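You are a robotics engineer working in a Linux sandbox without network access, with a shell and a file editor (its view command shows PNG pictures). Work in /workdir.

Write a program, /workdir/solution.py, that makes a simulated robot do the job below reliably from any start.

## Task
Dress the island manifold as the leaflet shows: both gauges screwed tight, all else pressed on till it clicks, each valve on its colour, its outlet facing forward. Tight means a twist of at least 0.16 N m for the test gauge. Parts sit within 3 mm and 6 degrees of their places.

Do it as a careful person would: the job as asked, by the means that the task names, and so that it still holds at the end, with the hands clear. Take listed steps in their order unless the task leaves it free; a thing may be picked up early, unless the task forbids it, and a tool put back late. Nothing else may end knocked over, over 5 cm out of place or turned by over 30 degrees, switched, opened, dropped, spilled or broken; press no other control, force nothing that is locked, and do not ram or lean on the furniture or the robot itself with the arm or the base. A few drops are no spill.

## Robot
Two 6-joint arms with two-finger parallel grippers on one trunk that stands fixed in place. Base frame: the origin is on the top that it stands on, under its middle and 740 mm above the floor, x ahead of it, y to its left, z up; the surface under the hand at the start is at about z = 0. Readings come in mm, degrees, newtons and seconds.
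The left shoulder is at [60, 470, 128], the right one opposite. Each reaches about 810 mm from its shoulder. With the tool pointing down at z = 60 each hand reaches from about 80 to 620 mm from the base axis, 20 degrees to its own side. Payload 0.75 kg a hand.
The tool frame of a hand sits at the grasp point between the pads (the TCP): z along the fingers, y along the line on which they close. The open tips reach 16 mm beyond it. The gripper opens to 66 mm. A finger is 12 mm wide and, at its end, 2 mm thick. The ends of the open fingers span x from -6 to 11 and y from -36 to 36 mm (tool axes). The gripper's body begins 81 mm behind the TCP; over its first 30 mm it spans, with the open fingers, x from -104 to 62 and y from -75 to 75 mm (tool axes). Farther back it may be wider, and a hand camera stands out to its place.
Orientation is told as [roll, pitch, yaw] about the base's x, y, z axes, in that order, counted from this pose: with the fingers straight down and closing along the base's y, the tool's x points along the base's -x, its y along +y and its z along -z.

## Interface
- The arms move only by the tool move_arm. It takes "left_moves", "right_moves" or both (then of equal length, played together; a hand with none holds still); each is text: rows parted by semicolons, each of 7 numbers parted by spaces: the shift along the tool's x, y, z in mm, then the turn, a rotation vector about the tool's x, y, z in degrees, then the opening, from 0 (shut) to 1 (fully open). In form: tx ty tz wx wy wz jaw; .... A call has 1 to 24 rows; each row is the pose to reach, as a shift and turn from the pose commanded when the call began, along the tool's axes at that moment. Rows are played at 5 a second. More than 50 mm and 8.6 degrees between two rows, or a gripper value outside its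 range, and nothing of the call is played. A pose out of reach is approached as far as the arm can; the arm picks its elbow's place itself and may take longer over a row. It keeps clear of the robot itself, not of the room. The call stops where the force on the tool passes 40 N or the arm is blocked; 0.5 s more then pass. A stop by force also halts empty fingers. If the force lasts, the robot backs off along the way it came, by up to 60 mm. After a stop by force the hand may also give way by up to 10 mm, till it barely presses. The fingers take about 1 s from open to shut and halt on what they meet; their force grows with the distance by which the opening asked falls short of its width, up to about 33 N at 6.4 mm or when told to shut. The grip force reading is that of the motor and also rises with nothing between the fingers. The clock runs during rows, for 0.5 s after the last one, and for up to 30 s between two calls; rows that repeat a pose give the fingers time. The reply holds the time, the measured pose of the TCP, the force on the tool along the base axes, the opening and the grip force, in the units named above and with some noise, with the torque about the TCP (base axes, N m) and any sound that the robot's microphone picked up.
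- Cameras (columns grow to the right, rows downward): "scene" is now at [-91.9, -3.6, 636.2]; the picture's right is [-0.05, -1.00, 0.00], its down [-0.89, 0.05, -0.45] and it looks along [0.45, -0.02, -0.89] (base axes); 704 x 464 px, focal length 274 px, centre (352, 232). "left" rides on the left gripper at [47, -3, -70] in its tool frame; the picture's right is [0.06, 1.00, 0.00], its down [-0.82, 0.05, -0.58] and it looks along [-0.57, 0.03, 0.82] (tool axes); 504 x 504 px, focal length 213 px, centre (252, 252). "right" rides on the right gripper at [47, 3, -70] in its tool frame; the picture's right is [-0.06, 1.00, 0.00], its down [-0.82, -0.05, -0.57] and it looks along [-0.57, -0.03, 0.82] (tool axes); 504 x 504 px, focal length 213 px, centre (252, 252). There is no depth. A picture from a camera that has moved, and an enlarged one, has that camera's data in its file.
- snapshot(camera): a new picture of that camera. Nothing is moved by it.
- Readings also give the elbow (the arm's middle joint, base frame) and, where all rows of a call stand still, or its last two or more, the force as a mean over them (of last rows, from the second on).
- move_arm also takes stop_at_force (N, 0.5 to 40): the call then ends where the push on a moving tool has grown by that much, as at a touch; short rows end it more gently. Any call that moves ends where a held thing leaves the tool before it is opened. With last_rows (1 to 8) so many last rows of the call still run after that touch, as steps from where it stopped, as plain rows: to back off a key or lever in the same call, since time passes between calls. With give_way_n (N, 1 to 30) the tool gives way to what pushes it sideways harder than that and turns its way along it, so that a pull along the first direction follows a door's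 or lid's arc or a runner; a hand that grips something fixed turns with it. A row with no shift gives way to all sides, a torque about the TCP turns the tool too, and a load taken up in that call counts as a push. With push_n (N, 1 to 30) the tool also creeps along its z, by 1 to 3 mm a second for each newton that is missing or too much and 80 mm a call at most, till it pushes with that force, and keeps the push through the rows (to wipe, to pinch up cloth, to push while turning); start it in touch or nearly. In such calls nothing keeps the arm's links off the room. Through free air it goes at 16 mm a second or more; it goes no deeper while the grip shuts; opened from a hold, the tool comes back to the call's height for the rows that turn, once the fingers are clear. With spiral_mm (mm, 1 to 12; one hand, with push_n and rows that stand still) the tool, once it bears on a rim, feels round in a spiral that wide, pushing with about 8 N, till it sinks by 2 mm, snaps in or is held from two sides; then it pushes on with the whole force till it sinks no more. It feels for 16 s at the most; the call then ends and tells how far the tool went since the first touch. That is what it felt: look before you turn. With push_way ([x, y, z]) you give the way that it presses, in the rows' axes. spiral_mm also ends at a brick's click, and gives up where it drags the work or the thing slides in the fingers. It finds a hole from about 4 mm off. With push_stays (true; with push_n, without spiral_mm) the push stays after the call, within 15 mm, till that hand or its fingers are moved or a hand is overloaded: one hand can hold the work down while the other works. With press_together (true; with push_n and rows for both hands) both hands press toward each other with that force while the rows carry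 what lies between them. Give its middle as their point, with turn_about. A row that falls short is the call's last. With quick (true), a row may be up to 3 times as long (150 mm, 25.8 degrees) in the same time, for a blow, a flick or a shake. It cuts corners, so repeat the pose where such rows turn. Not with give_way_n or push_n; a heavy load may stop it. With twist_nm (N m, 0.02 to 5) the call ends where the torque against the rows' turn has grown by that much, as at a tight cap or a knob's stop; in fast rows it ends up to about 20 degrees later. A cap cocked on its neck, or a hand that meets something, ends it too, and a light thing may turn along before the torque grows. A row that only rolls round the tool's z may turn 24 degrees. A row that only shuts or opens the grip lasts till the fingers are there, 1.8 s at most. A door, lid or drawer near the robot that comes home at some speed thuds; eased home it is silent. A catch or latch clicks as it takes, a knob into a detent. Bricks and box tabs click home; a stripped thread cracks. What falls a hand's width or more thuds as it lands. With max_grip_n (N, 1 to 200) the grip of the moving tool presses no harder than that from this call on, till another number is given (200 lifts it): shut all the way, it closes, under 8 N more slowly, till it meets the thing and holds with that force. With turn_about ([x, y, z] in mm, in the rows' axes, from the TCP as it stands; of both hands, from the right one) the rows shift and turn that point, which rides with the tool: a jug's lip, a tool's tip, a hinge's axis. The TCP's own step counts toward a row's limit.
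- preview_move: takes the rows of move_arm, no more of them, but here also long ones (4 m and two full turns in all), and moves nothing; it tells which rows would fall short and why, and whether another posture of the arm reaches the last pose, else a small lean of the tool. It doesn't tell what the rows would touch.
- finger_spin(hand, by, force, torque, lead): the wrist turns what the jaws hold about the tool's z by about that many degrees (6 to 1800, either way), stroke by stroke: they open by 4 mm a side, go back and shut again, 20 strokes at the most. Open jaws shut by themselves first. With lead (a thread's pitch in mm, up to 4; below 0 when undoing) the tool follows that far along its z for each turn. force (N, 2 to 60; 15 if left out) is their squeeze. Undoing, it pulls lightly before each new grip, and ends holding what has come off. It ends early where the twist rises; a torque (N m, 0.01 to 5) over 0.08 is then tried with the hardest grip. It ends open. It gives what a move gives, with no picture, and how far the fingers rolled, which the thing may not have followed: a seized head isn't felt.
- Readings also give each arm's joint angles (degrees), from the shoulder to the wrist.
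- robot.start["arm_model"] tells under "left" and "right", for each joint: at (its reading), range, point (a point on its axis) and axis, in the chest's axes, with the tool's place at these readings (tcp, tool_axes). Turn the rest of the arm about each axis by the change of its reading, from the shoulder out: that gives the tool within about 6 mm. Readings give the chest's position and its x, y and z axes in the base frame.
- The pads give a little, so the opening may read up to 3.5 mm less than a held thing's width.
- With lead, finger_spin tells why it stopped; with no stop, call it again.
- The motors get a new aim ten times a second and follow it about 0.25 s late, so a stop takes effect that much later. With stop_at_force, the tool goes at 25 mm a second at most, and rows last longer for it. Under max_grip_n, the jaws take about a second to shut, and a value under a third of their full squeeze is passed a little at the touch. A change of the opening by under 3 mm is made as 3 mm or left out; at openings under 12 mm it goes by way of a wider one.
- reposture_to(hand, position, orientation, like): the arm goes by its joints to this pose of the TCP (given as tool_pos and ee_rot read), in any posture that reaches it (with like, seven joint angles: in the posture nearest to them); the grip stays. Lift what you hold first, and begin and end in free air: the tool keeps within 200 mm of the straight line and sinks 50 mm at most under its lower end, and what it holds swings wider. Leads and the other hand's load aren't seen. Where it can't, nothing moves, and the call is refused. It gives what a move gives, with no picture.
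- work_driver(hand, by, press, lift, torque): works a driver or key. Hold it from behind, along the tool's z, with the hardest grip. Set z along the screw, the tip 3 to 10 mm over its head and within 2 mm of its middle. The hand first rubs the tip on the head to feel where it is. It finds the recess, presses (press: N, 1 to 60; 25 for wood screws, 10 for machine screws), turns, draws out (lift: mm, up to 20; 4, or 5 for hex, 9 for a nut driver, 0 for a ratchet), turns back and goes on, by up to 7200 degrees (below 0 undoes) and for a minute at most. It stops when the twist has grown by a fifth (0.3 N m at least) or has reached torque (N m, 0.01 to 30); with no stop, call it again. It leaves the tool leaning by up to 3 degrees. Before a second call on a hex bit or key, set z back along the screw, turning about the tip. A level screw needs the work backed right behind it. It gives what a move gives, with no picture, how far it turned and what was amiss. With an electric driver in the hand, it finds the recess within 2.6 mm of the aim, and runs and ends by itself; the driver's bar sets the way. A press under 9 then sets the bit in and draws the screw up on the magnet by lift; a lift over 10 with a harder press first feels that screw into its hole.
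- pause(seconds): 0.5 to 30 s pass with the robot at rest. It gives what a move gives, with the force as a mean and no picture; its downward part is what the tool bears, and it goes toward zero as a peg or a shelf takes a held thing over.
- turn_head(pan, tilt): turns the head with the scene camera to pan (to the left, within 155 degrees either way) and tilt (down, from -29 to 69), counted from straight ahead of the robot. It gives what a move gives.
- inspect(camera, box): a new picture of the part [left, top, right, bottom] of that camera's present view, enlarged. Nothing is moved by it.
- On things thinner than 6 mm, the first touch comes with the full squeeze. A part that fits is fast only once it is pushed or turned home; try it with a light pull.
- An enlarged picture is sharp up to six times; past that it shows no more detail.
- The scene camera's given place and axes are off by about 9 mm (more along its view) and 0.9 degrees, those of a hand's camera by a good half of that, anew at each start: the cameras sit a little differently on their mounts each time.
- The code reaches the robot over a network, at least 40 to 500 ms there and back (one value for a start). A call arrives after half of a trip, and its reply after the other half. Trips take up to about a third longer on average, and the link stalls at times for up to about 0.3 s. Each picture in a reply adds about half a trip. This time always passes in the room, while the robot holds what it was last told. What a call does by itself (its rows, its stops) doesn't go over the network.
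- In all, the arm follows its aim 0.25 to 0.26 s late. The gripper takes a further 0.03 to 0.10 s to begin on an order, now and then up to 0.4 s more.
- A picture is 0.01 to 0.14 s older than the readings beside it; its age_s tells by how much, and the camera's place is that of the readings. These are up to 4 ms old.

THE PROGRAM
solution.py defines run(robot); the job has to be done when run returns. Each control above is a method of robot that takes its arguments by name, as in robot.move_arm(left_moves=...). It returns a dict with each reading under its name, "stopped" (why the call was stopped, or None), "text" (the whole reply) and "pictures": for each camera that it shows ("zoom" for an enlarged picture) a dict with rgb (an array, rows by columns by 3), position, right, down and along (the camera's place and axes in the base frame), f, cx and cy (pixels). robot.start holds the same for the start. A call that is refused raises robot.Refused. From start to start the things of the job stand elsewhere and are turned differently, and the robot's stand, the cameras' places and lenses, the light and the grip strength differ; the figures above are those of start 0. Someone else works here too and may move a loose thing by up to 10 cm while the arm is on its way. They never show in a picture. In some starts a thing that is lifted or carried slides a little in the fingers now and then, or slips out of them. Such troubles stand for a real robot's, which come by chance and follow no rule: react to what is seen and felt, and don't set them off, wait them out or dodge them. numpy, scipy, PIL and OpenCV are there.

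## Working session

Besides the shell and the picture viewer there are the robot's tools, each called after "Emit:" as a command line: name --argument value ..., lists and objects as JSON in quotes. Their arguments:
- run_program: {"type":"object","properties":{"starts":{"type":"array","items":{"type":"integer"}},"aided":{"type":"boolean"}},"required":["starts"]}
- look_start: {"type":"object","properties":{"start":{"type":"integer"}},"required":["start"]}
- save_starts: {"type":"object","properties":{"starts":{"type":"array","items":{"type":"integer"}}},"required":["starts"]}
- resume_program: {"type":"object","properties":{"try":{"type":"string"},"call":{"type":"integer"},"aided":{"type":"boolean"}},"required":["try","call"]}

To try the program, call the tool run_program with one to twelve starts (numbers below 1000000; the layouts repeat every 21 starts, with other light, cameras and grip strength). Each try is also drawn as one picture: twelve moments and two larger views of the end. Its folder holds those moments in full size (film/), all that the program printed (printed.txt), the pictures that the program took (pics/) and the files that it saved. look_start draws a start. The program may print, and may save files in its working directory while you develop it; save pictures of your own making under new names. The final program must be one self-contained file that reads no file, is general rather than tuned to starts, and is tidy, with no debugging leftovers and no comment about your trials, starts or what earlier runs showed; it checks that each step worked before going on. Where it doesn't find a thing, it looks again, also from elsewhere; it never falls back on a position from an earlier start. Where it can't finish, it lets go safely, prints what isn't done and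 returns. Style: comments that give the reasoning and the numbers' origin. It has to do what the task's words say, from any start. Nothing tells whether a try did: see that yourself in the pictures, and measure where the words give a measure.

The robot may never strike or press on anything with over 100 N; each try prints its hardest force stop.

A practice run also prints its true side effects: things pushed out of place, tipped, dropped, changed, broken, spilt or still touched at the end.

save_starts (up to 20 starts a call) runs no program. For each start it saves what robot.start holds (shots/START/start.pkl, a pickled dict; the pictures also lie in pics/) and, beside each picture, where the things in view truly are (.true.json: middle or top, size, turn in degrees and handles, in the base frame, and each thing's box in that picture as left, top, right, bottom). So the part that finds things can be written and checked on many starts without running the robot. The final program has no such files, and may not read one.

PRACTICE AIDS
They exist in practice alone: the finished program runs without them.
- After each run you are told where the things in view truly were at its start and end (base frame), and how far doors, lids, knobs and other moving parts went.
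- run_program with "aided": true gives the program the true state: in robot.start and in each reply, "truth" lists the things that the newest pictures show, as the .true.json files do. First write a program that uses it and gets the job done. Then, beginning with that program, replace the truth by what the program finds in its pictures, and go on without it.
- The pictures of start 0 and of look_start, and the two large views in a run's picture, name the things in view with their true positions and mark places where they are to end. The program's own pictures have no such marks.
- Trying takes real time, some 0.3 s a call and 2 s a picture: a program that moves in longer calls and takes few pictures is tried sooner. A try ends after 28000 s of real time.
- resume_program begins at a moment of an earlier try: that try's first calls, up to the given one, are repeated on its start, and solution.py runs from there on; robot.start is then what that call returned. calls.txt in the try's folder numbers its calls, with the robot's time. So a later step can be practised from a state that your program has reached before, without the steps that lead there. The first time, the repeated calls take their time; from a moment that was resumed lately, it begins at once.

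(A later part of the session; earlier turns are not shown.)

Emit:
run_program --starts '[100,101,102,103,105,106,107,108,109,110,111,112]'

```text
start 100: the program ran to its end; ended at 1813 s after 976 calls; force stops 0; side effects: none; picture: runs/040_start100/film.png
truly, at the start (base frame, mm): red banded valve middle [324.0, 262.0, 12.0], turned -91.0 degrees; red handwheel middle [564.0, -499.0, 10.0], turned 98.0 degrees; yellow banded valve middle [211.0, 397.0, 12.0], turned -5.0 degrees; red handwheel middle [156.0, 35.0, 10.0], turned 68.0 degrees; blue banded valve middle [297.0, 190.0, 12.0], turned 24.0 degrees; blue handwheel middle [171.0, -137.0, 10.0], turned -137.0 degrees; green banded valve middle [393.0, 383.0, 12.0], turned 71.0 degrees; blue handwheel middle [233.0, -428.0, 10.0], turned -55.0 degrees; white banded valve middle [32.0, 85.0, 12.0], turned 69.0 degrees; blue handwheel middle [438.0, -196.0, 10.0], turned 9.0 degrees; test gauge middle [412.0, -291.0, 25.0], turned -161.0 degrees; water hammer arrester middle [220.0, 291.0, 13.0], turned 98.0 degrees; red supply pipe middle [434.0, 315.0, 61.0], turned -85.0 degrees; test gauge middle [195.0, -508.0, 25.0], turned 85.0 degrees; water hammer arrester middle [474.0, -384.0, 13.0], turned 50.0 degrees; blue supply pipe middle [439.0, 259.0, 61.0], turned -85.0 degrees
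truly, at the end (base frame, mm): red banded valve middle [355.0, -75.0, 98.0], turned -89.0 degrees; red handwheel middle [362.0, -75.0, 128.0], turned -66.0 degrees; yellow banded valve middle [355.0, -135.0, 98.0], turned -89.0 degrees; red handwheel middle [362.0, -135.0, 128.0], turned -113.0 degrees; blue banded valve middle [271.0, -75.0, 98.0], turned -90.0 degrees; blue handwheel middle [278.0, -75.0, 128.0], turned -18.0 degrees; green banded valve middle [271.0, -135.0, 98.0], turned -93.0 degrees; blue handwheel middle [278.0, -135.0, 128.0], turned 82.0 degrees; white banded valve middle [271.0, -195.0, 98.0], turned -89.0 degrees; blue handwheel middle [278.0, -195.0, 128.0], turned 158.0 degrees; test gauge middle [362.0, 50.0, 91.0], turned 28.0 degrees; water hammer arrester middle [362.0, -15.0, 113.0], turned -75.0 degrees; red supply pipe middle [362.0, 110.0, 121.0], turned -63.0 degrees; test gauge middle [278.0, 50.0, 91.0], turned 134.0 degrees; water hammer arrester middle [278.0, -15.0, 113.0], turned 179.0 degrees; blue supply pipe middle [278.0, 110.0, 121.0], turned 140.0 degrees
976 The manifold is dressed.
calls 976 pics 294 sim 1797 cpu 291 real 2166

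start 101: the program ran to its end; ended at 1621 s after 966 calls; force stops 0; side effects: none; picture: runs/040_start101/film.png
truly, at the start (base frame, mm): red banded valve middle [512.0, 302.0, 12.0], turned -142.0 degrees; red handwheel middle [75.0, -265.0, 10.0], turned -17.0 degrees; yellow banded valve middle [225.0, 446.0, 12.0], turned -158.0 degrees; red handwheel middle [207.0, -81.0, 10.0], turned -49.0 degrees; blue banded valve middle [137.0, 157.0, 12.0], turned 122.0 degrees; green banded valve middle [162.0, 335.0, 12.0], turned -163.0 degrees; blue handwheel middle [151.0, -326.0, 10.0], turned 51.0 degrees; white banded valve middle [481.0, 428.0, 12.0], turned 9.0 degrees; blue handwheel middle [286.0, -432.0, 10.0], turned 74.0 degrees; test gauge middle [396.0, -262.0, 25.0], turned -87.0 degrees; water hammer arrester middle [300.0, 337.0, 13.0], turned -99.0 degrees; red supply pipe middle [405.0, 324.0, 61.0], turned -85.0 degrees; test gauge middle [437.0, -159.0, 25.0], turned 176.0 degrees; water hammer arrester middle [266.0, -211.0, 13.0], turned 12.0 degrees; blue supply pipe middle [410.0, 268.0, 61.0], turned -85.0 degrees; brass stop end middle [318.0, -368.0, 16.0], turned -137.0 degrees
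truly, at the end (base frame, mm): red banded valve middle [354.0, -25.0, 98.0], turned -90.0 degrees; red handwheel middle [361.0, -26.0, 128.0], turned 86.0 degrees; yellow banded valve middle [355.0, -85.0, 98.0], turned -90.0 degrees; red handwheel middle [362.0, -85.0, 128.0], turned 57.0 degrees; blue banded valve middle [271.0, -25.0, 98.0], turned -90.0 degrees; blue handwheel middle [278.0, -25.0, 128.0], turned -150.0 degrees; green banded valve middle [271.0, -85.0, 98.0], turned -89.0 degrees; blue handwheel middle [278.0, -145.0, 128.0], turned -178.0 degrees; white banded valve middle [271.0, -145.0, 98.0], turned -92.0 degrees; blue handwheel middle [278.0, -85.0, 128.0], turned -143.0 degrees; test gauge middle [278.0, 100.0, 91.0], turned -56.0 degrees; water hammer arrester middle [362.0, 35.0, 113.0], turned 162.0 degrees; red supply pipe middle [362.0, 160.0, 121.0], turned -106.0 degrees; test gauge middle [362.0, 100.0, 91.0], turned -126.0 degrees; water hammer arrester middle [278.0, 35.0, 113.0], turned -163.0 degrees; blue supply pipe middle [278.0, 160.0, 121.0], turned 144.0 degrees
966 The manifold is dressed.
calls 966 pics 297 sim 1611 cpu 275 real 2103

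start 102: the program ran to its end; ended at 1881 s after 1014 calls; force stops 0; side effects: none; picture: runs/040_start102/film.png
truly, at the start (base frame, mm): red banded valve middle [520.0, 299.0, 12.0], turned -115.0 degrees; red handwheel middle [272.0, -395.0, 10.0], turned -134.0 degrees; yellow banded valve middle [245.0, 250.0, 12.0], turned 116.0 degrees; red handwheel middle [284.0, -279.0, 10.0], turned 26.0 degrees; blue banded valve middle [434.0, 206.0, 12.0], turned 123.0 degrees; blue handwheel middle [107.0, -307.0, 10.0], turned -142.0 degrees; green banded valve middle [162.0, 55.0, 12.0], turned -143.0 degrees; blue handwheel middle [199.0, -519.0, 10.0], turned -81.0 degrees; white banded valve middle [293.0, 450.0, 12.0], turned -44.0 degrees; blue handwheel middle [349.0, -228.0, 10.0], turned 56.0 degrees; test gauge middle [485.0, -343.0, 25.0], turned 4.0 degrees; water hammer arrester middle [93.0, 261.0, 13.0], turned 92.0 degrees; red supply pipe middle [405.0, 418.0, 61.0], turned -68.0 degrees; test gauge middle [211.0, -167.0, 25.0], turned -79.0 degrees; water hammer arrester middle [368.0, -360.0, 13.0], turned -129.0 degrees; blue supply pipe middle [426.0, 367.0, 61.0], turned -68.0 degrees
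truly, at the end (base frame, mm): red banded valve middle [355.0, -25.0, 98.0], turned -90.0 degrees; red handwheel middle [362.0, -85.0, 128.0], turned -18.0 degrees; yellow banded valve middle [355.0, -85.0, 98.0], turned -90.0 degrees; red handwheel middle [362.0, -25.0, 128.0], turned 146.0 degrees; blue banded valve middle [271.0, -25.0, 98.0], turned -89.0 degrees; blue handwheel middle [278.0, -85.0, 128.0], turned -6.0 degrees; green banded valve middle [271.0, -85.0, 98.0], turned -91.0 degrees; blue handwheel middle [278.0, -145.0, 128.0], turned 115.0 degrees; white banded valve middle [271.0, -145.0, 98.0], turned -89.0 degrees; blue handwheel middle [278.0, -25.0, 128.0], turned 26.0 degrees; test gauge middle [278.0, 100.0, 91.0], turned 66.0 degrees; water hammer arrester middle [278.0, 35.0, 113.0], turned -135.0 degrees; red supply pipe middle [362.0, 160.0, 121.0], turned -127.0 degrees; test gauge middle [362.0, 100.0, 91.0], turned 112.0 degrees; water hammer arrester middle [362.0, 35.0, 113.0], turned -79.0 degrees; blue supply pipe middle [278.0, 160.0, 121.0], turned -74.0 degrees
504 back red valve: the red valve has slid in the fingers
1014 The manifold is dressed.
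calls 1014 pics 303 sim 1867 cpu 309 real 2228

start 103: the program ran to its end; ended at 1633 s after 948 calls; force stops 0; side effects: none; picture: runs/040_start103/film.png
truly, at the start (base frame, mm): red banded valve middle [155.0, 298.0, 12.0], turned 127.0 degrees; red handwheel middle [130.0, 102.0, 10.0], turned -141.0 degrees; yellow banded valve middle [406.0, 296.0, 12.0], turned -38.0 degrees; red handwheel middle [155.0, 27.0, 10.0], turned -144.0 degrees; blue banded valve middle [518.0, 343.0, 12.0], turned -112.0 degrees; blue handwheel middle [443.0, -204.0, 10.0], turned 42.0 degrees; green banded valve middle [394.0, 216.0, 12.0], turned 73.0 degrees; blue handwheel middle [255.0, -175.0, 10.0], turned 117.0 degrees; white banded valve middle [159.0, 189.0, 12.0], turned -50.0 degrees; blue handwheel middle [185.0, -185.0, 10.0], turned 155.0 degrees; test gauge middle [189.0, -275.0, 25.0], turned 2.0 degrees; water hammer arrester middle [232.0, 423.0, 13.0], turned -15.0 degrees; red supply pipe middle [353.0, 449.0, 61.0], turned -91.0 degrees; test gauge middle [164.0, -69.0, 25.0], turned 168.0 degrees; water hammer arrester middle [401.0, -114.0, 13.0], turned -109.0 degrees; blue supply pipe middle [353.0, 393.0, 61.0], turned -91.0 degrees
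truly, at the end (base frame, mm): red banded valve middle [305.0, 25.0, 98.0], turned -89.0 degrees; red handwheel middle [312.0, 25.0, 128.0], turned -125.0 degrees; yellow banded valve middle [305.0, -35.0, 98.0], turned -89.0 degrees; red handwheel middle [312.0, -35.0, 128.0], turned -11.0 degrees; blue banded valve middle [221.0, 25.0, 98.0], turned -90.0 degrees; blue handwheel middle [228.0, 25.0, 128.0], turned 19.0 degrees; green banded valve middle [221.0, -35.0, 98.0], turned -90.0 degrees; blue handwheel middle [228.0, -95.0, 128.0], turned 11.0 degrees; white banded valve middle [221.0, -95.0, 98.0], turned -91.0 degrees; blue handwheel middle [228.0, -35.0, 128.0], turned -145.0 degrees; test gauge middle [228.0, 150.0, 91.0], turned -177.0 degrees; water hammer arrester middle [228.0, 85.0, 113.0], turned 9.0 degrees; red supply pipe middle [312.0, 210.0, 121.0], turned 74.0 degrees; test gauge middle [312.0, 150.0, 91.0], turned 101.0 degrees; water hammer arrester middle [312.0, 85.0, 113.0], turned -71.0 degrees; blue supply pipe middle [228.0, 210.0, 121.0], turned 89.0 degrees
948 The manifold is dressed.
calls 948 pics 286 sim 1621 cpu 291 real 2083

start 105: the program ran to its end; ended at 1685 s after 941 calls; force stops 0; side effects: none; picture: runs/040_start105/film.png
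truly, at the start (base frame, mm): red banded valve middle [196.0, 140.0, 12.0], turned 121.0 degrees; red handwheel middle [361.0, -358.0, 10.0], turned 97.0 degrees; yellow banded valve middle [199.0, 319.0, 12.0], turned 101.0 degrees; red handwheel middle [200.0, -312.0, 10.0], turned -168.0 degrees; blue banded valve middle [565.0, 450.0, 12.0], turned -124.0 degrees; blue handwheel middle [435.0, -336.0, 10.0], turned 113.0 degrees; green banded valve middle [335.0, 238.0, 12.0], turned -119.0 degrees; blue handwheel middle [235.0, -384.0, 10.0], turned 101.0 degrees; white banded valve middle [448.0, 151.0, 12.0], turned 79.0 degrees; blue handwheel middle [123.0, -93.0, 10.0], turned 165.0 degrees; water hammer arrester middle [275.0, 421.0, 13.0], turned 43.0 degrees; red supply pipe middle [507.0, 348.0, 61.0], turned -105.0 degrees; test gauge middle [301.0, -214.0, 25.0], turned -82.0 degrees; water hammer arrester middle [450.0, -202.0, 13.0], turned -105.0 degrees; blue supply pipe middle [493.0, 294.0, 61.0], turned -105.0 degrees; brass stop end middle [338.0, -291.0, 16.0], turned -135.0 degrees
truly, at the end (base frame, mm): red banded valve middle [355.0, -25.0, 98.0], turned -92.0 degrees; red handwheel middle [362.0, -26.0, 128.0], turned -131.0 degrees; yellow banded valve middle [355.0, -85.0, 98.0], turned -90.0 degrees; red handwheel middle [362.0, -85.0, 128.0], turned -64.0 degrees; blue banded valve middle [271.0, -25.0, 98.0], turned -90.0 degrees; blue handwheel middle [278.0, -25.0, 128.0], turned -108.0 degrees; green banded valve middle [271.0, -85.0, 98.0], turned -89.0 degrees; blue handwheel middle [278.0, -145.0, 128.0], turned -125.0 degrees; white banded valve middle [271.0, -145.0, 98.0], turned -90.0 degrees; blue handwheel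 middle [278.0, -85.0, 128.0], turned -102.0 degrees; test gauge middle [278.0, 100.0, 91.0], turned -76.0 degrees; water hammer arrester middle [362.0, 35.0, 113.0], turned 105.0 degrees; red supply pipe middle [362.0, 160.0, 121.0], turned -134.0 degrees; test gauge middle [362.0, 100.0, 91.0], turned 70.0 degrees; water hammer arrester middle [278.0, 35.0, 113.0], turned -165.0 degrees; blue supply pipe middle [278.0, 160.0, 121.0], turned -118.0 degrees
941 The manifold is dressed.
calls 941 pics 281 sim 1671 cpu 263 real 2035

start 106: the program ran to its end; ended at 1659 s after 938 calls; force stops 0; side effects: none; picture: runs/040_start106/film.png
truly, at the start (base frame, mm): red banded valve middle [492.0, 306.0, 12.0], turned 138.0 degrees; red handwheel middle [308.0, -407.0, 10.0], turned 106.0 degrees; yellow banded valve middle [109.0, 72.0, 12.0], turned -152.0 degrees; red handwheel middle [202.0, -132.0, 10.0], turned -115.0 degrees; blue banded valve middle [211.0, 272.0, 12.0], turned -1.0 degrees; blue handwheel middle [390.0, -431.0, 10.0], turned 19.0 degrees; green banded valve middle [484.0, 417.0, 12.0], turned 165.0 degrees; blue handwheel middle [133.0, -150.0, 10.0], turned 148.0 degrees; white banded valve middle [198.0, 149.0, 12.0], turned 0.0 degrees; blue handwheel middle [369.0, -250.0, 10.0], turned -172.0 degrees; test gauge middle [163.0, -358.0, 25.0], turned -107.0 degrees; water hammer arrester middle [465.0, 231.0, 12.0], turned -36.0 degrees; red supply pipe middle [376.0, 363.0, 61.0], turned -104.0 degrees; test gauge middle [454.0, -252.0, 25.0], turned -157.0 degrees; water hammer arrester middle [361.0, -346.0, 13.0], turned 178.0 degrees; blue supply pipe middle [362.0, 308.0, 61.0], turned -104.0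 degrees
truly, at the end (base frame, mm): red banded valve middle [355.0, -25.0, 98.0], turned -90.0 degrees; red handwheel middle [362.0, -25.0, 128.0], turned -103.0 degrees; yellow banded valve middle [355.0, -85.0, 98.0], turned -91.0 degrees; red handwheel middle [362.0, -85.0, 128.0], turned -10.0 degrees; blue banded valve middle [271.0, -25.0, 98.0], turned -90.0 degrees; blue handwheel middle [278.0, -85.0, 128.0], turned 164.0 degrees; green banded valve middle [271.0, -85.0, 98.0], turned -91.0 degrees; blue handwheel middle [278.0, -145.0, 128.0], turned -139.0 degrees; white banded valve middle [271.0, -145.0, 98.0], turned -90.0 degrees; blue handwheel middle [278.0, -25.0, 128.0], turned -128.0 degrees; test gauge middle [278.0, 100.0, 91.0], turned -100.0 degrees; water hammer arrester middle [278.0, 35.0, 113.0], turned 32.0 degrees; red supply pipe middle [362.0, 160.0, 121.0], turned 122.0 degrees; test gauge middle [362.0, 100.0, 91.0], turned 143.0 degrees; water hammer arrester middle [362.0, 35.0, 113.0], turned -79.0 degrees; blue supply pipe middle [278.0, 160.0, 121.0], turned 122.0 degrees
938 The manifold is dressed.
calls 938 pics 289 sim 1647 cpu 275 real 2075

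start 107: the program ran to its end; ended at 1630 s after 924 calls; force stops 0; side effects: none; picture: runs/040_start107/film.png
truly, at the start (base frame, mm): red banded valve middle [225.0, 304.0, 12.0], turned -106.0 degrees; red handwheel middle [65.0, -178.0, 10.0], turned 159.0 degrees; yellow banded valve middle [163.0, -41.0, 12.0], turned 48.0 degrees; red handwheel middle [558.0, -250.0, 10.0], turned -82.0 degrees; blue banded valve middle [395.0, 526.0, 12.0], turned 75.0 degrees; blue handwheel middle [138.0, -124.0, 10.0], turned 149.0 degrees; green banded valve middle [130.0, 219.0, 12.0], turned 92.0 degrees; blue handwheel middle [201.0, -269.0, 10.0], turned 14.0 degrees; white banded valve middle [198.0, 51.0, 12.0], turned -56.0 degrees; blue handwheel middle [305.0, -392.0, 10.0], turned -56.0 degrees; test gauge middle [335.0, -257.0, 25.0], turned 137.0 degrees; water hammer arrester middle [296.0, 230.0, 13.0], turned 176.0 degrees; red supply pipe middle [392.0, 341.0, 61.0], turned -89.0 degrees; test gauge middle [441.0, -451.0, 25.0], turned 130.0 degrees; water hammer arrester middle [216.0, -395.0, 13.0], turned 96.0 degrees; blue supply pipe middle [393.0, 285.0, 61.0], turned -89.0 degrees
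truly, at the end (base frame, mm): red banded valve middle [355.0, -25.0, 98.0], turned -89.0 degrees; red handwheel middle [362.0, -25.0, 128.0], turned -119.0 degrees; yellow banded valve middle [355.0, -85.0, 98.0], turned -90.0 degrees; red handwheel middle [362.0, -85.0, 128.0], turned -40.0 degrees; blue banded valve middle [271.0, -25.0, 98.0], turned -90.0 degrees; blue handwheel middle [278.0, -25.0, 128.0], turned -38.0 degrees; green banded valve middle [271.0, -84.0, 98.0], turned -91.0 degrees; blue handwheel middle [278.0, -145.0, 128.0], turned 119.0 degrees; white banded valve middle [271.0, -145.0, 98.0], turned -90.0 degrees; blue handwheel middle [278.0, -84.0, 128.0], turned 80.0 degrees; test gauge middle [362.0, 100.0, 91.0], turned 29.0 degrees; water hammer arrester middle [278.0, 35.0, 113.0], turned 153.0 degrees; red supply pipe middle [362.0, 160.0, 121.0], turned -118.0 degrees; test gauge middle [278.0, 100.0, 91.0], turned -136.0 degrees; water hammer arrester middle [362.0, 35.0, 113.0], turned -159.0 degrees; blue supply pipe middle [278.0, 160.0, 121.0], turned 115.0 degrees
924 The manifold is dressed.
calls 924 pics 280 sim 1618 cpu 288 real 2066

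start 108: the program ran to its end; ended at 2171 s after 981 calls; force stops 0; side effects: none; picture: runs/040_start108/film.png
truly, at the start (base frame, mm): red banded valve middle [418.0, 249.0, 12.0], turned 94.0 degrees; red handwheel middle [190.0, 103.0, 10.0], turned 92.0 degrees; yellow banded valve middle [507.0, 236.0, 12.0], turned 133.0 degrees; red handwheel middle [103.0, 49.0, 10.0], turned -103.0 degrees; blue banded valve middle [146.0, 273.0, 12.0], turned 97.0 degrees; blue handwheel middle [196.0, -73.0, 10.0], turned -144.0 degrees; green banded valve middle [203.0, 388.0, 12.0], turned -160.0 degrees; blue handwheel middle [108.0, -180.0, 10.0], turned 34.0 degrees; white banded valve middle [496.0, 491.0, 12.0], turned -133.0 degrees; blue handwheel middle [404.0, -305.0, 10.0], turned -39.0 degrees; test gauge middle [353.0, -479.0, 25.0], turned -99.0 degrees; water hammer arrester middle [327.0, 366.0, 13.0], turned -85.0 degrees; red supply pipe middle [415.0, 389.0, 61.0], turned -84.0 degrees; test gauge middle [362.0, -209.0, 25.0], turned 29.0 degrees; water hammer arrester middle [244.0, -267.0, 13.0], turned -24.0 degrees; blue supply pipe middle [420.0, 333.0, 61.0], turned -84.0 degrees
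truly, at the end (base frame, mm): red banded valve middle [355.0, -26.0, 98.0], turned -89.0 degrees; red handwheel middle [363.0, -85.0, 128.0], turned 169.0 degrees; yellow banded valve middle [355.0, -85.0, 98.0], turned -90.0 degrees; red handwheel middle [362.0, -27.0, 128.0], turned 170.0 degrees; blue banded valve middle [271.0, -25.0, 98.0], turned -90.0 degrees; blue handwheel middle [278.0, -145.0, 128.0], turned -25.0 degrees; green banded valve middle [271.0, -85.0, 98.0], turned -89.0 degrees; blue handwheel middle [278.0, -85.0, 128.0], turned 118.0 degrees; white banded valve middle [271.0, -145.0, 98.0], turned -90.0 degrees; blue handwheel middle [278.0, -25.0, 128.0], turned 37.0 degrees; test gauge middle [362.0, 100.0, 91.0], turned -173.0 degrees; water hammer arrester middle [278.0, 35.0, 113.0], turned 153.0 degrees; red supply pipe middle [362.0, 160.0, 121.0], turned -122.0 degrees; test gauge middle [278.0, 100.0, 91.0], turned 47.0 degrees; water hammer arrester middle [362.0, 35.0, 113.0], turned -87.0 degrees; blue supply pipe middle [278.0, 160.0, 121.0], turned 103.0 degrees
981 The manifold is dressed.
calls 981 pics 284 sim 2150 cpu 273 real 2385

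start 109: the program ran to its end; ended at 2379 s after 1079 calls; force stops 0; side effects: none; picture: runs/040_start109/film.png
truly, at the start (base frame, mm): red banded valve middle [101.0, 79.0, 12.0], turned 158.0 degrees; red handwheel middle [64.0, -68.0, 10.0], turned -171.0 degrees; yellow banded valve middle [196.0, 475.0, 12.0], turned -137.0 degrees; red handwheel middle [432.0, -6.0, 10.0], turned 155.0 degrees; blue banded valve middle [169.0, 11.0, 12.0], turned -177.0 degrees; blue handwheel middle [158.0, -94.0, 10.0], turned 104.0 degrees; green banded valve middle [293.0, 351.0, 12.0], turned -12.0 degrees; blue handwheel middle [100.0, -268.0, 10.0], turned 56.0 degrees; white banded valve middle [135.0, 250.0, 12.0], turned -81.0 degrees; blue handwheel middle [401.0, -255.0, 10.0], turned 144.0 degrees; test gauge middle [304.0, -242.0, 25.0], turned -175.0 degrees; water hammer arrester middle [450.0, 127.0, 13.0], turned -81.0 degrees; red supply pipe middle [446.0, 334.0, 61.0], turned -104.0 degrees; test gauge middle [320.0, -327.0, 25.0], turned 7.0 degrees; water hammer arrester middle [366.0, -485.0, 13.0], turned 30.0 degrees; blue supply pipe middle [432.0, 280.0, 61.0], turned -104.0 degrees
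truly, at the end (base frame, mm): red banded valve middle [354.0, -25.0, 98.0], turned -90.0 degrees; red handwheel middle [361.0, -26.0, 128.0], turned 40.0 degrees; yellow banded valve middle [354.0, -85.0, 98.0], turned -89.0 degrees; red handwheel middle [361.0, -85.0, 128.0], turned 59.0 degrees; blue banded valve middle [271.0, -25.0, 98.0], turned -90.0 degrees; blue handwheel middle [278.0, -85.0, 128.0], turned -132.0 degrees; green banded valve middle [271.0, -85.0, 98.0], turned -91.0 degrees; blue handwheel middle [278.0, -145.0, 128.0], turned -80.0 degrees; white banded valve middle [271.0, -145.0, 98.0], turned -90.0 degrees; blue handwheel middle [278.0, -25.0, 128.0], turned -155.0 degrees; test gauge middle [362.0, 100.0, 91.0], turned -15.0 degrees; water hammer arrester middle [362.0, 35.0, 113.0], turned -163.0 degrees; red supply pipe middle [362.0, 160.0, 121.0], turned -67.0 degrees; test gauge middle [278.0, 100.0, 91.0], turned 47.0 degrees; water hammer arrester middle [278.0, 35.0, 113.0], turned -79.0 degrees; blue supply pipe middle [278.0, 160.0, 121.0], turned 122.0 degrees
531 back yellow valve: the left arm was stopped: stopped in row 5 (left hand): the held thing left the tool; the c
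542 back yellow valve: the left arm was stopped: stopped in row 5 (left hand): the held thing left the tool; the c
892 back red handwheel on the yellow valve: the red handwheel has slid in the fingers
1079 The manifold is dressed.
calls 1079 pics 297 sim 2358 cpu 309 real 2476

start 110: the program ran to its end; ended at 1882 s after 945 calls; force stops 0; side effects: none; picture: runs/040_start110/film.png
truly, at the start (base frame, mm): red banded valve middle [326.0, 421.0, 12.0], turned 144.0 degrees; red handwheel middle [330.0, -271.0, 10.0], turned 33.0 degrees; yellow banded valve middle [176.0, 241.0, 12.0], turned 86.0 degrees; red handwheel middle [203.0, -133.0, 10.0], turned -136.0 degrees; blue banded valve middle [193.0, 464.0, 12.0], turned -71.0 degrees; blue handwheel middle [263.0, -266.0, 10.0], turned -101.0 degrees; green banded valve middle [80.0, 259.0, 12.0], turned -41.0 degrees; blue handwheel middle [432.0, -425.0, 10.0], turned 85.0 degrees; white banded valve middle [100.0, 85.0, 12.0], turned -106.0 degrees; blue handwheel middle [448.0, -212.0, 10.0], turned -108.0 degrees; test gauge middle [189.0, 51.0, 25.0], turned 93.0 degrees; water hammer arrester middle [522.0, 356.0, 13.0], turned -105.0 degrees; red supply pipe middle [408.0, 292.0, 61.0], turned -101.0 degrees; test gauge middle [246.0, -448.0, 25.0], turned 158.0 degrees; water hammer arrester middle [97.0, -335.0, 13.0], turned -24.0 degrees; blue supply pipe middle [397.0, 237.0, 61.0], turned -101.0 degrees
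truly, at the end (base frame, mm): red banded valve middle [354.0, -25.0, 98.0], turned -91.0 degrees; red handwheel middle [361.0, -26.0, 128.0], turned -44.0 degrees; yellow banded valve middle [355.0, -85.0, 98.0], turned -90.0 degrees; red handwheel middle [362.0, -85.0, 128.0], turned -47.0 degrees; blue banded valve middle [271.0, -25.0, 98.0], turned -90.0 degrees; blue handwheel middle [278.0, -85.0, 128.0], turned 91.0 degrees; green banded valve middle [271.0, -85.0, 98.0], turned -89.0 degrees; blue handwheel middle [278.0, -25.0, 128.0], turned -140.0 degrees; white banded valve middle [271.0, -145.0, 98.0], turned -91.0 degrees; blue handwheel middle [278.0, -145.0, 128.0], turned -131.0 degrees; test gauge middle [362.0, 100.0, 91.0], turned -148.0 degrees; water hammer arrester middle [362.0, 35.0, 113.0], turned 134.0 degrees; red supply pipe middle [362.0, 160.0, 121.0], turned -64.0 degrees; test gauge middle [278.0, 100.0, 91.0], turned -129.0 degrees; water hammer arrester middle [278.0, 35.0, 113.0], turned 120.0 degrees; blue supply pipe middle [278.0, 160.0, 121.0], turned 119.0 degrees
945 The manifold is dressed.
calls 945 pics 282 sim 1865 cpu 259 real 2130

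start 111: the program ran to its end; ended at 4612 s after 2315 calls; force stops 4, the hardest at 42 N; side effects: none; picture: runs/040_start111/film.png
truly, at the start (base frame, mm): red banded valve middle [194.0, 249.0, 12.0], turned 63.0 degrees; red handwheel middle [147.0, -316.0, 10.0], turned -160.0 degrees; yellow banded valve middle [220.0, 119.0, 32.0], turned 47.0 degrees; red handwheel middle [255.0, -398.0, 10.0], turned 9.0 degrees; blue banded valve middle [436.0, 122.0, 12.0], turned 116.0 degrees; blue handwheel middle [196.0, -178.0, 10.0], turned -27.0 degrees; green banded valve middle [535.0, 263.0, 12.0], turned -172.0 degrees; blue handwheel middle [183.0, -404.0, 10.0], turned 77.0 degrees; white banded valve middle [200.0, 359.0, 12.0], turned 169.0 degrees; blue handwheel middle [139.0, -104.0, 10.0], turned -135.0 degrees; test gauge middle [438.0, -45.0, 25.0], turned 162.0 degrees; water hammer arrester middle [298.0, 250.0, 13.0], turned -30.0 degrees; red supply pipe middle [422.0, 355.0, 61.0], turned -69.0 degrees; test gauge middle [471.0, -284.0, 25.0], turned -164.0 degrees; water hammer arrester middle [296.0, -267.0, 13.0], turned 52.0 degrees; blue supply pipe middle [442.0, 303.0, 61.0], turned -69.0 degrees
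truly, at the end (base frame, mm): red banded valve middle [354.0, -26.0, 98.0], turned -89.0 degrees; red handwheel middle [361.0, -86.0, 128.0], turned -18.0 degrees; yellow banded valve middle [354.0, -85.0, 98.0], turned -92.0 degrees; red handwheel middle [361.0, -26.0, 128.0], turned -178.0 degrees; blue banded valve middle [-39.0, 50.0, 19.0], turned -38.0 degrees; blue handwheel middle [278.0, -145.0, 128.0], turned 1.0 degrees; green banded valve middle [271.0, -85.0, 98.0], turned -89.0 degrees; blue handwheel middle [183.0, -404.0, 10.0], turned 77.0 degrees; white banded valve middle [271.0, -145.0, 98.0], turned -89.0 degrees; blue handwheel middle [278.0, -85.0, 128.0], turned 95.0 degrees; test gauge middle [278.0, 100.0, 91.0], turned -168.0 degrees; water hammer arrester middle [278.0, 35.0, 113.0], turned -179.0 degrees; red supply pipe middle [362.0, 160.0, 121.0], turned -107.0 degrees; test gauge middle [362.0, 100.0, 91.0], turned 91.0 degrees; water hammer arrester middle [362.0, 35.0, 113.0], turned 94.0 degrees; blue supply pipe middle [278.0, 160.0, 121.0], turned -31.0 degrees
2056 front blue valve: no blue valve is in sight
2121 front blue valve: no blue valve is in sight
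2184 front blue valve: no blue valve is in sight
2248 front blue valve: no blue valve is in sight
2302 front blue valve: no blue valve is in sight
2315 Not done: back yellow valve, front blue valve, front blue handwheel on the blue valve
calls 2315 pics 861 sim 4604 cpu 848 real 4301

start 112: the program ran to its end; ended at 1651 s after 955 calls; force stops 0; side effects: none; picture: runs/040_start112/film.png
truly, at the start (base frame, mm): red banded valve middle [275.0, 244.0, 12.0], turned 60.0 degrees; yellow banded valve middle [145.0, 67.0, 12.0], turned -95.0 degrees; red handwheel middle [487.0, -206.0, 10.0], turned -112.0 degrees; blue banded valve middle [38.0, 249.0, 12.0], turned -27.0 degrees; blue handwheel middle [308.0, -441.0, 10.0], turned 148.0 degrees; green banded valve middle [223.0, 505.0, 12.0], turned -110.0 degrees; blue handwheel middle [428.0, -186.0, 10.0], turned -9.0 degrees; white banded valve middle [558.0, 369.0, 12.0], turned 81.0 degrees; blue handwheel middle [390.0, -363.0, 10.0], turned -119.0 degrees; test gauge middle [78.0, -96.0, 25.0], turned 32.0 degrees; water hammer arrester middle [400.0, 153.0, 13.0], turned 132.0 degrees; red supply pipe middle [384.0, 306.0, 61.0], turned -70.0 degrees; test gauge middle [395.0, -90.0, 25.0], turned 62.0 degrees; water hammer arrester middle [334.0, -291.0, 13.0], turned -88.0 degrees; blue supply pipe middle [403.0, 253.0, 61.0], turned -70.0 degrees; brass stop end middle [245.0, -341.0, 16.0], turned 28.0 degrees
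truly, at the end (base frame, mm): red banded valve middle [305.0, -24.0, 98.0], turned -90.0 degrees; red handwheel middle [312.0, -24.0, 128.0], turned 164.0 degrees; yellow banded valve middle [305.0, -85.0, 98.0], turned -90.0 degrees; red handwheel middle [312.0, -85.0, 128.0], turned -162.0 degrees; blue banded valve middle [220.0, -25.0, 98.0], turned -90.0 degrees; blue handwheel middle [227.0, -85.0, 128.0], turned -76.0 degrees; green banded valve middle [220.0, -85.0, 98.0], turned -90.0 degrees; blue handwheel middle [228.0, -145.0, 128.0], turned 155.0 degrees; white banded valve middle [221.0, -145.0, 98.0], turned -91.0 degrees; blue handwheel middle [227.0, -26.0, 128.0], turned -8.0 degrees; test gauge middle [312.0, 100.0, 91.0], turned 156.0 degrees; water hammer arrester middle [228.0, 35.0, 113.0], turned -150.0 degrees; red supply pipe middle [312.0, 160.0, 121.0], turned -109.0 degrees; test gauge middle [228.0, 100.0, 91.0], turned -13.0 degrees; water hammer arrester middle [312.0, 35.0, 113.0], turned -78.0 degrees; blue supply pipe middle [228.0, 160.0, 121.0], turned 163.0 degrees
955 The manifold is dressed.
calls 955 pics 288 sim 1640 cpu 301 real 2097
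```

```bash
cd /workdir/dev; cp ../final_v1.py ../solution.py; python3 ana.py 040_start111 | cut -c1-220 | sed -n '18,90p'
```

```text
312  641 fit_part cap [213, -286, 15]  | calls 25 pics 8 sim 38 cpu 8
337  679 take arrester [298, -272, 12] ('right', 46) | calls 11 pics 3 sim 21 cpu 1
348  700 hand_over arrester [297, -271, 12] ('left', 39) | calls 17 pics 4 sim 33 cpu 1
365  733 fit_part arrester [297, -271, 12]  | calls 29 pics 8 sim 49 cpu 7
394  782 take arrester [307, 246, 12] ('left', 49) | calls 12 pics 3 sim 20 cpu 2
406  802 hand_over arrester [308, 246, 12] ('right', 39) | calls 16 pics 4 sim 31 cpu 2
422  833 fit_part arrester [308, 246, 12]  | calls 41 pics 13 sim 67 cpu 12
463  900 take red valve [203, 239, 12] ('left', 50) | calls 9 pics 3 sim 19 cpu 2
472  919 hand_over red valve [203, 240, 12] ('right', 47) | calls 18 pics 5 sim 32 cpu 1
490  951 fit_part red valve [203, 240, 12]  | calls 32 pics 8 sim 55 cpu 12
522 1006 take yellow valve [223, 120, 32] ('left', 76) | calls 13 pics 2 sim 35 cpu 2
535 SAY back yellow valve: the left arm was stopped: stopped in row 5 (left hand): the held thing left the tool; the commanded pose is now the measured one | calls 13 pics 8
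548 1053 take yellow valve [209, 114, 32] ('left', 72) | calls 11 pics 3 sim 32 cpu 3
559 1085 set_down yellow valve [210, 115, 32]  | calls 7 pics 1 sim 16 cpu 1
566 1102 take yellow valve [139, 225, 32] ('left', 29) | calls 10 pics 3 sim 17 cpu 1
576 1118 fit_part yellow valve [140, 225, 32]  | calls 31 pics 8 sim 51 cpu 9
607 1169 press_on_top yellow valve [367, -91, 101]  | calls 26 pics 4 sim 44 cpu 5
633 1214 press_on_top yellow valve [367, -91, 98]  | calls 22 pics 4 sim 33 cpu 5
655 1247 press_on_top yellow valve [367, -91, 99]  | calls 24 pics 4 sim 38 cpu 4
679 1284 press_on_top yellow valve [367, -91, 98]  | calls 25 pics 4 sim 39 cpu 5
704 1324 take blue valve [140, 51, 12] ('left', 50) | calls 12 pics 3 sim 26 cpu 2
716 1349 hand_over blue valve [138, 52, 12] ('right', 45) | calls 1 pics 0 sim 5 cpu 0
717 SAY front blue valve: the left arm was stopped: stopped in row 10 (left hand): the held thing left the tool; the commanded pose is now the measured one | calls 65 pics 28
782 SAY front blue valve: no blue valve is in sight | calls 75 pics 32
857 SAY front blue valve: no blue valve is in sight | calls 74 pics 32
931 SAY front blue valve: no blue valve is in sight | calls 1 pics 0
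932 1827 take green valve [551, 258, 12] ('left', 65) | calls 10 pics 3 sim 21 cpu 2
942 1848 hand_over green valve [552, 258, 12] ('right', 47) | calls 23 pics 5 sim 48 cpu 2
965 1896 fit_part green valve [552, 258, 12]  | calls 36 pics 10 sim 60 cpu 9
1001 1956 take white valve [219, 358, 12] ('left', 49) | calls 11 pics 3 sim 21 cpu 1
1012 1977 hand_over white valve [218, 357, 12] ('right', 45) | calls 21 pics 5 sim 43 cpu 1
1033 2020 fit_part white valve [218, 357, 12]  | calls 116 pics 48 sim 232 cpu 42
1149 SAY front blue valve: no blue valve is in sight | calls 85 pics 37
1234 SAY front blue valve: no blue valve is in sight | calls 75 pics 32
1309 SAY front blue valve: no blue valve is in sight | calls 86 pics 40
1395 SAY front blue valve: no blue valve is in sight | calls 84 pics 37
1479 SAY front blue valve: no blue valve is in sight | calls 75 pics 32
1554 SAY front blue valve: no blue valve is in sight | calls 6 pics 4
1560 3148 take red handwheel [255, -402, 10] ('right', 14) | calls 9 pics 3 sim 20 cpu 1
1569 3167 fit_part red handwheel [254, -401, 10]  | calls 32 pics 8 sim 51 cpu 7
1601 3218 take red handwheel [149, -319, 10] ('right', 14) | calls 11 pics 3 sim 21 cpu 1
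1612 3239 fit_part red handwheel [148, -318, 10]  | calls 29 pics 8 sim 42 cpu 7
1641 3282 take blue handwheel [143, -106, 10] ('right', 11) | calls 11 pics 3 sim 20 cpu 1
1652 3302 fit_part blue handwheel [143, -106, 10]  | calls 29 pics 8 sim 45 cpu 8
1681 3346 take blue handwheel [199, -181, 10] ('right', 14) | calls 12 pics 3 sim 20 cpu 1
1693 3366 fit_part blue handwheel [198, -181, 10]  | calls 99 pics 46 sim 182 cpu 43
1792 SAY front blue valve: no blue valve is in sight | calls 74 pics 32
1866 SAY front blue valve: no blue valve is in sight | calls 64 pics 27
1930 SAY front blue valve: no blue valve is in sight | calls 73 pics 37
2003 SAY front blue valve: no blue valve is in sight | calls 53 pics 22
2056 SAY front blue valve: no blue valve is in sight | calls 65 pics 27
2121 SAY front blue valve: no blue valve is in sight | calls 63 pics 32
2184 SAY front blue valve: no blue valve is in sight | calls 64 pics 27
2248 SAY front blue valve: no blue valve is in sight | calls 54 pics 22
2302 SAY front blue valve: no blue valve is in sight | calls 13 pics 11
2315 SAY Not done: back yellow valve, front blue valve, front blue handwheel on the blue valve | calls 0 pics 0
```

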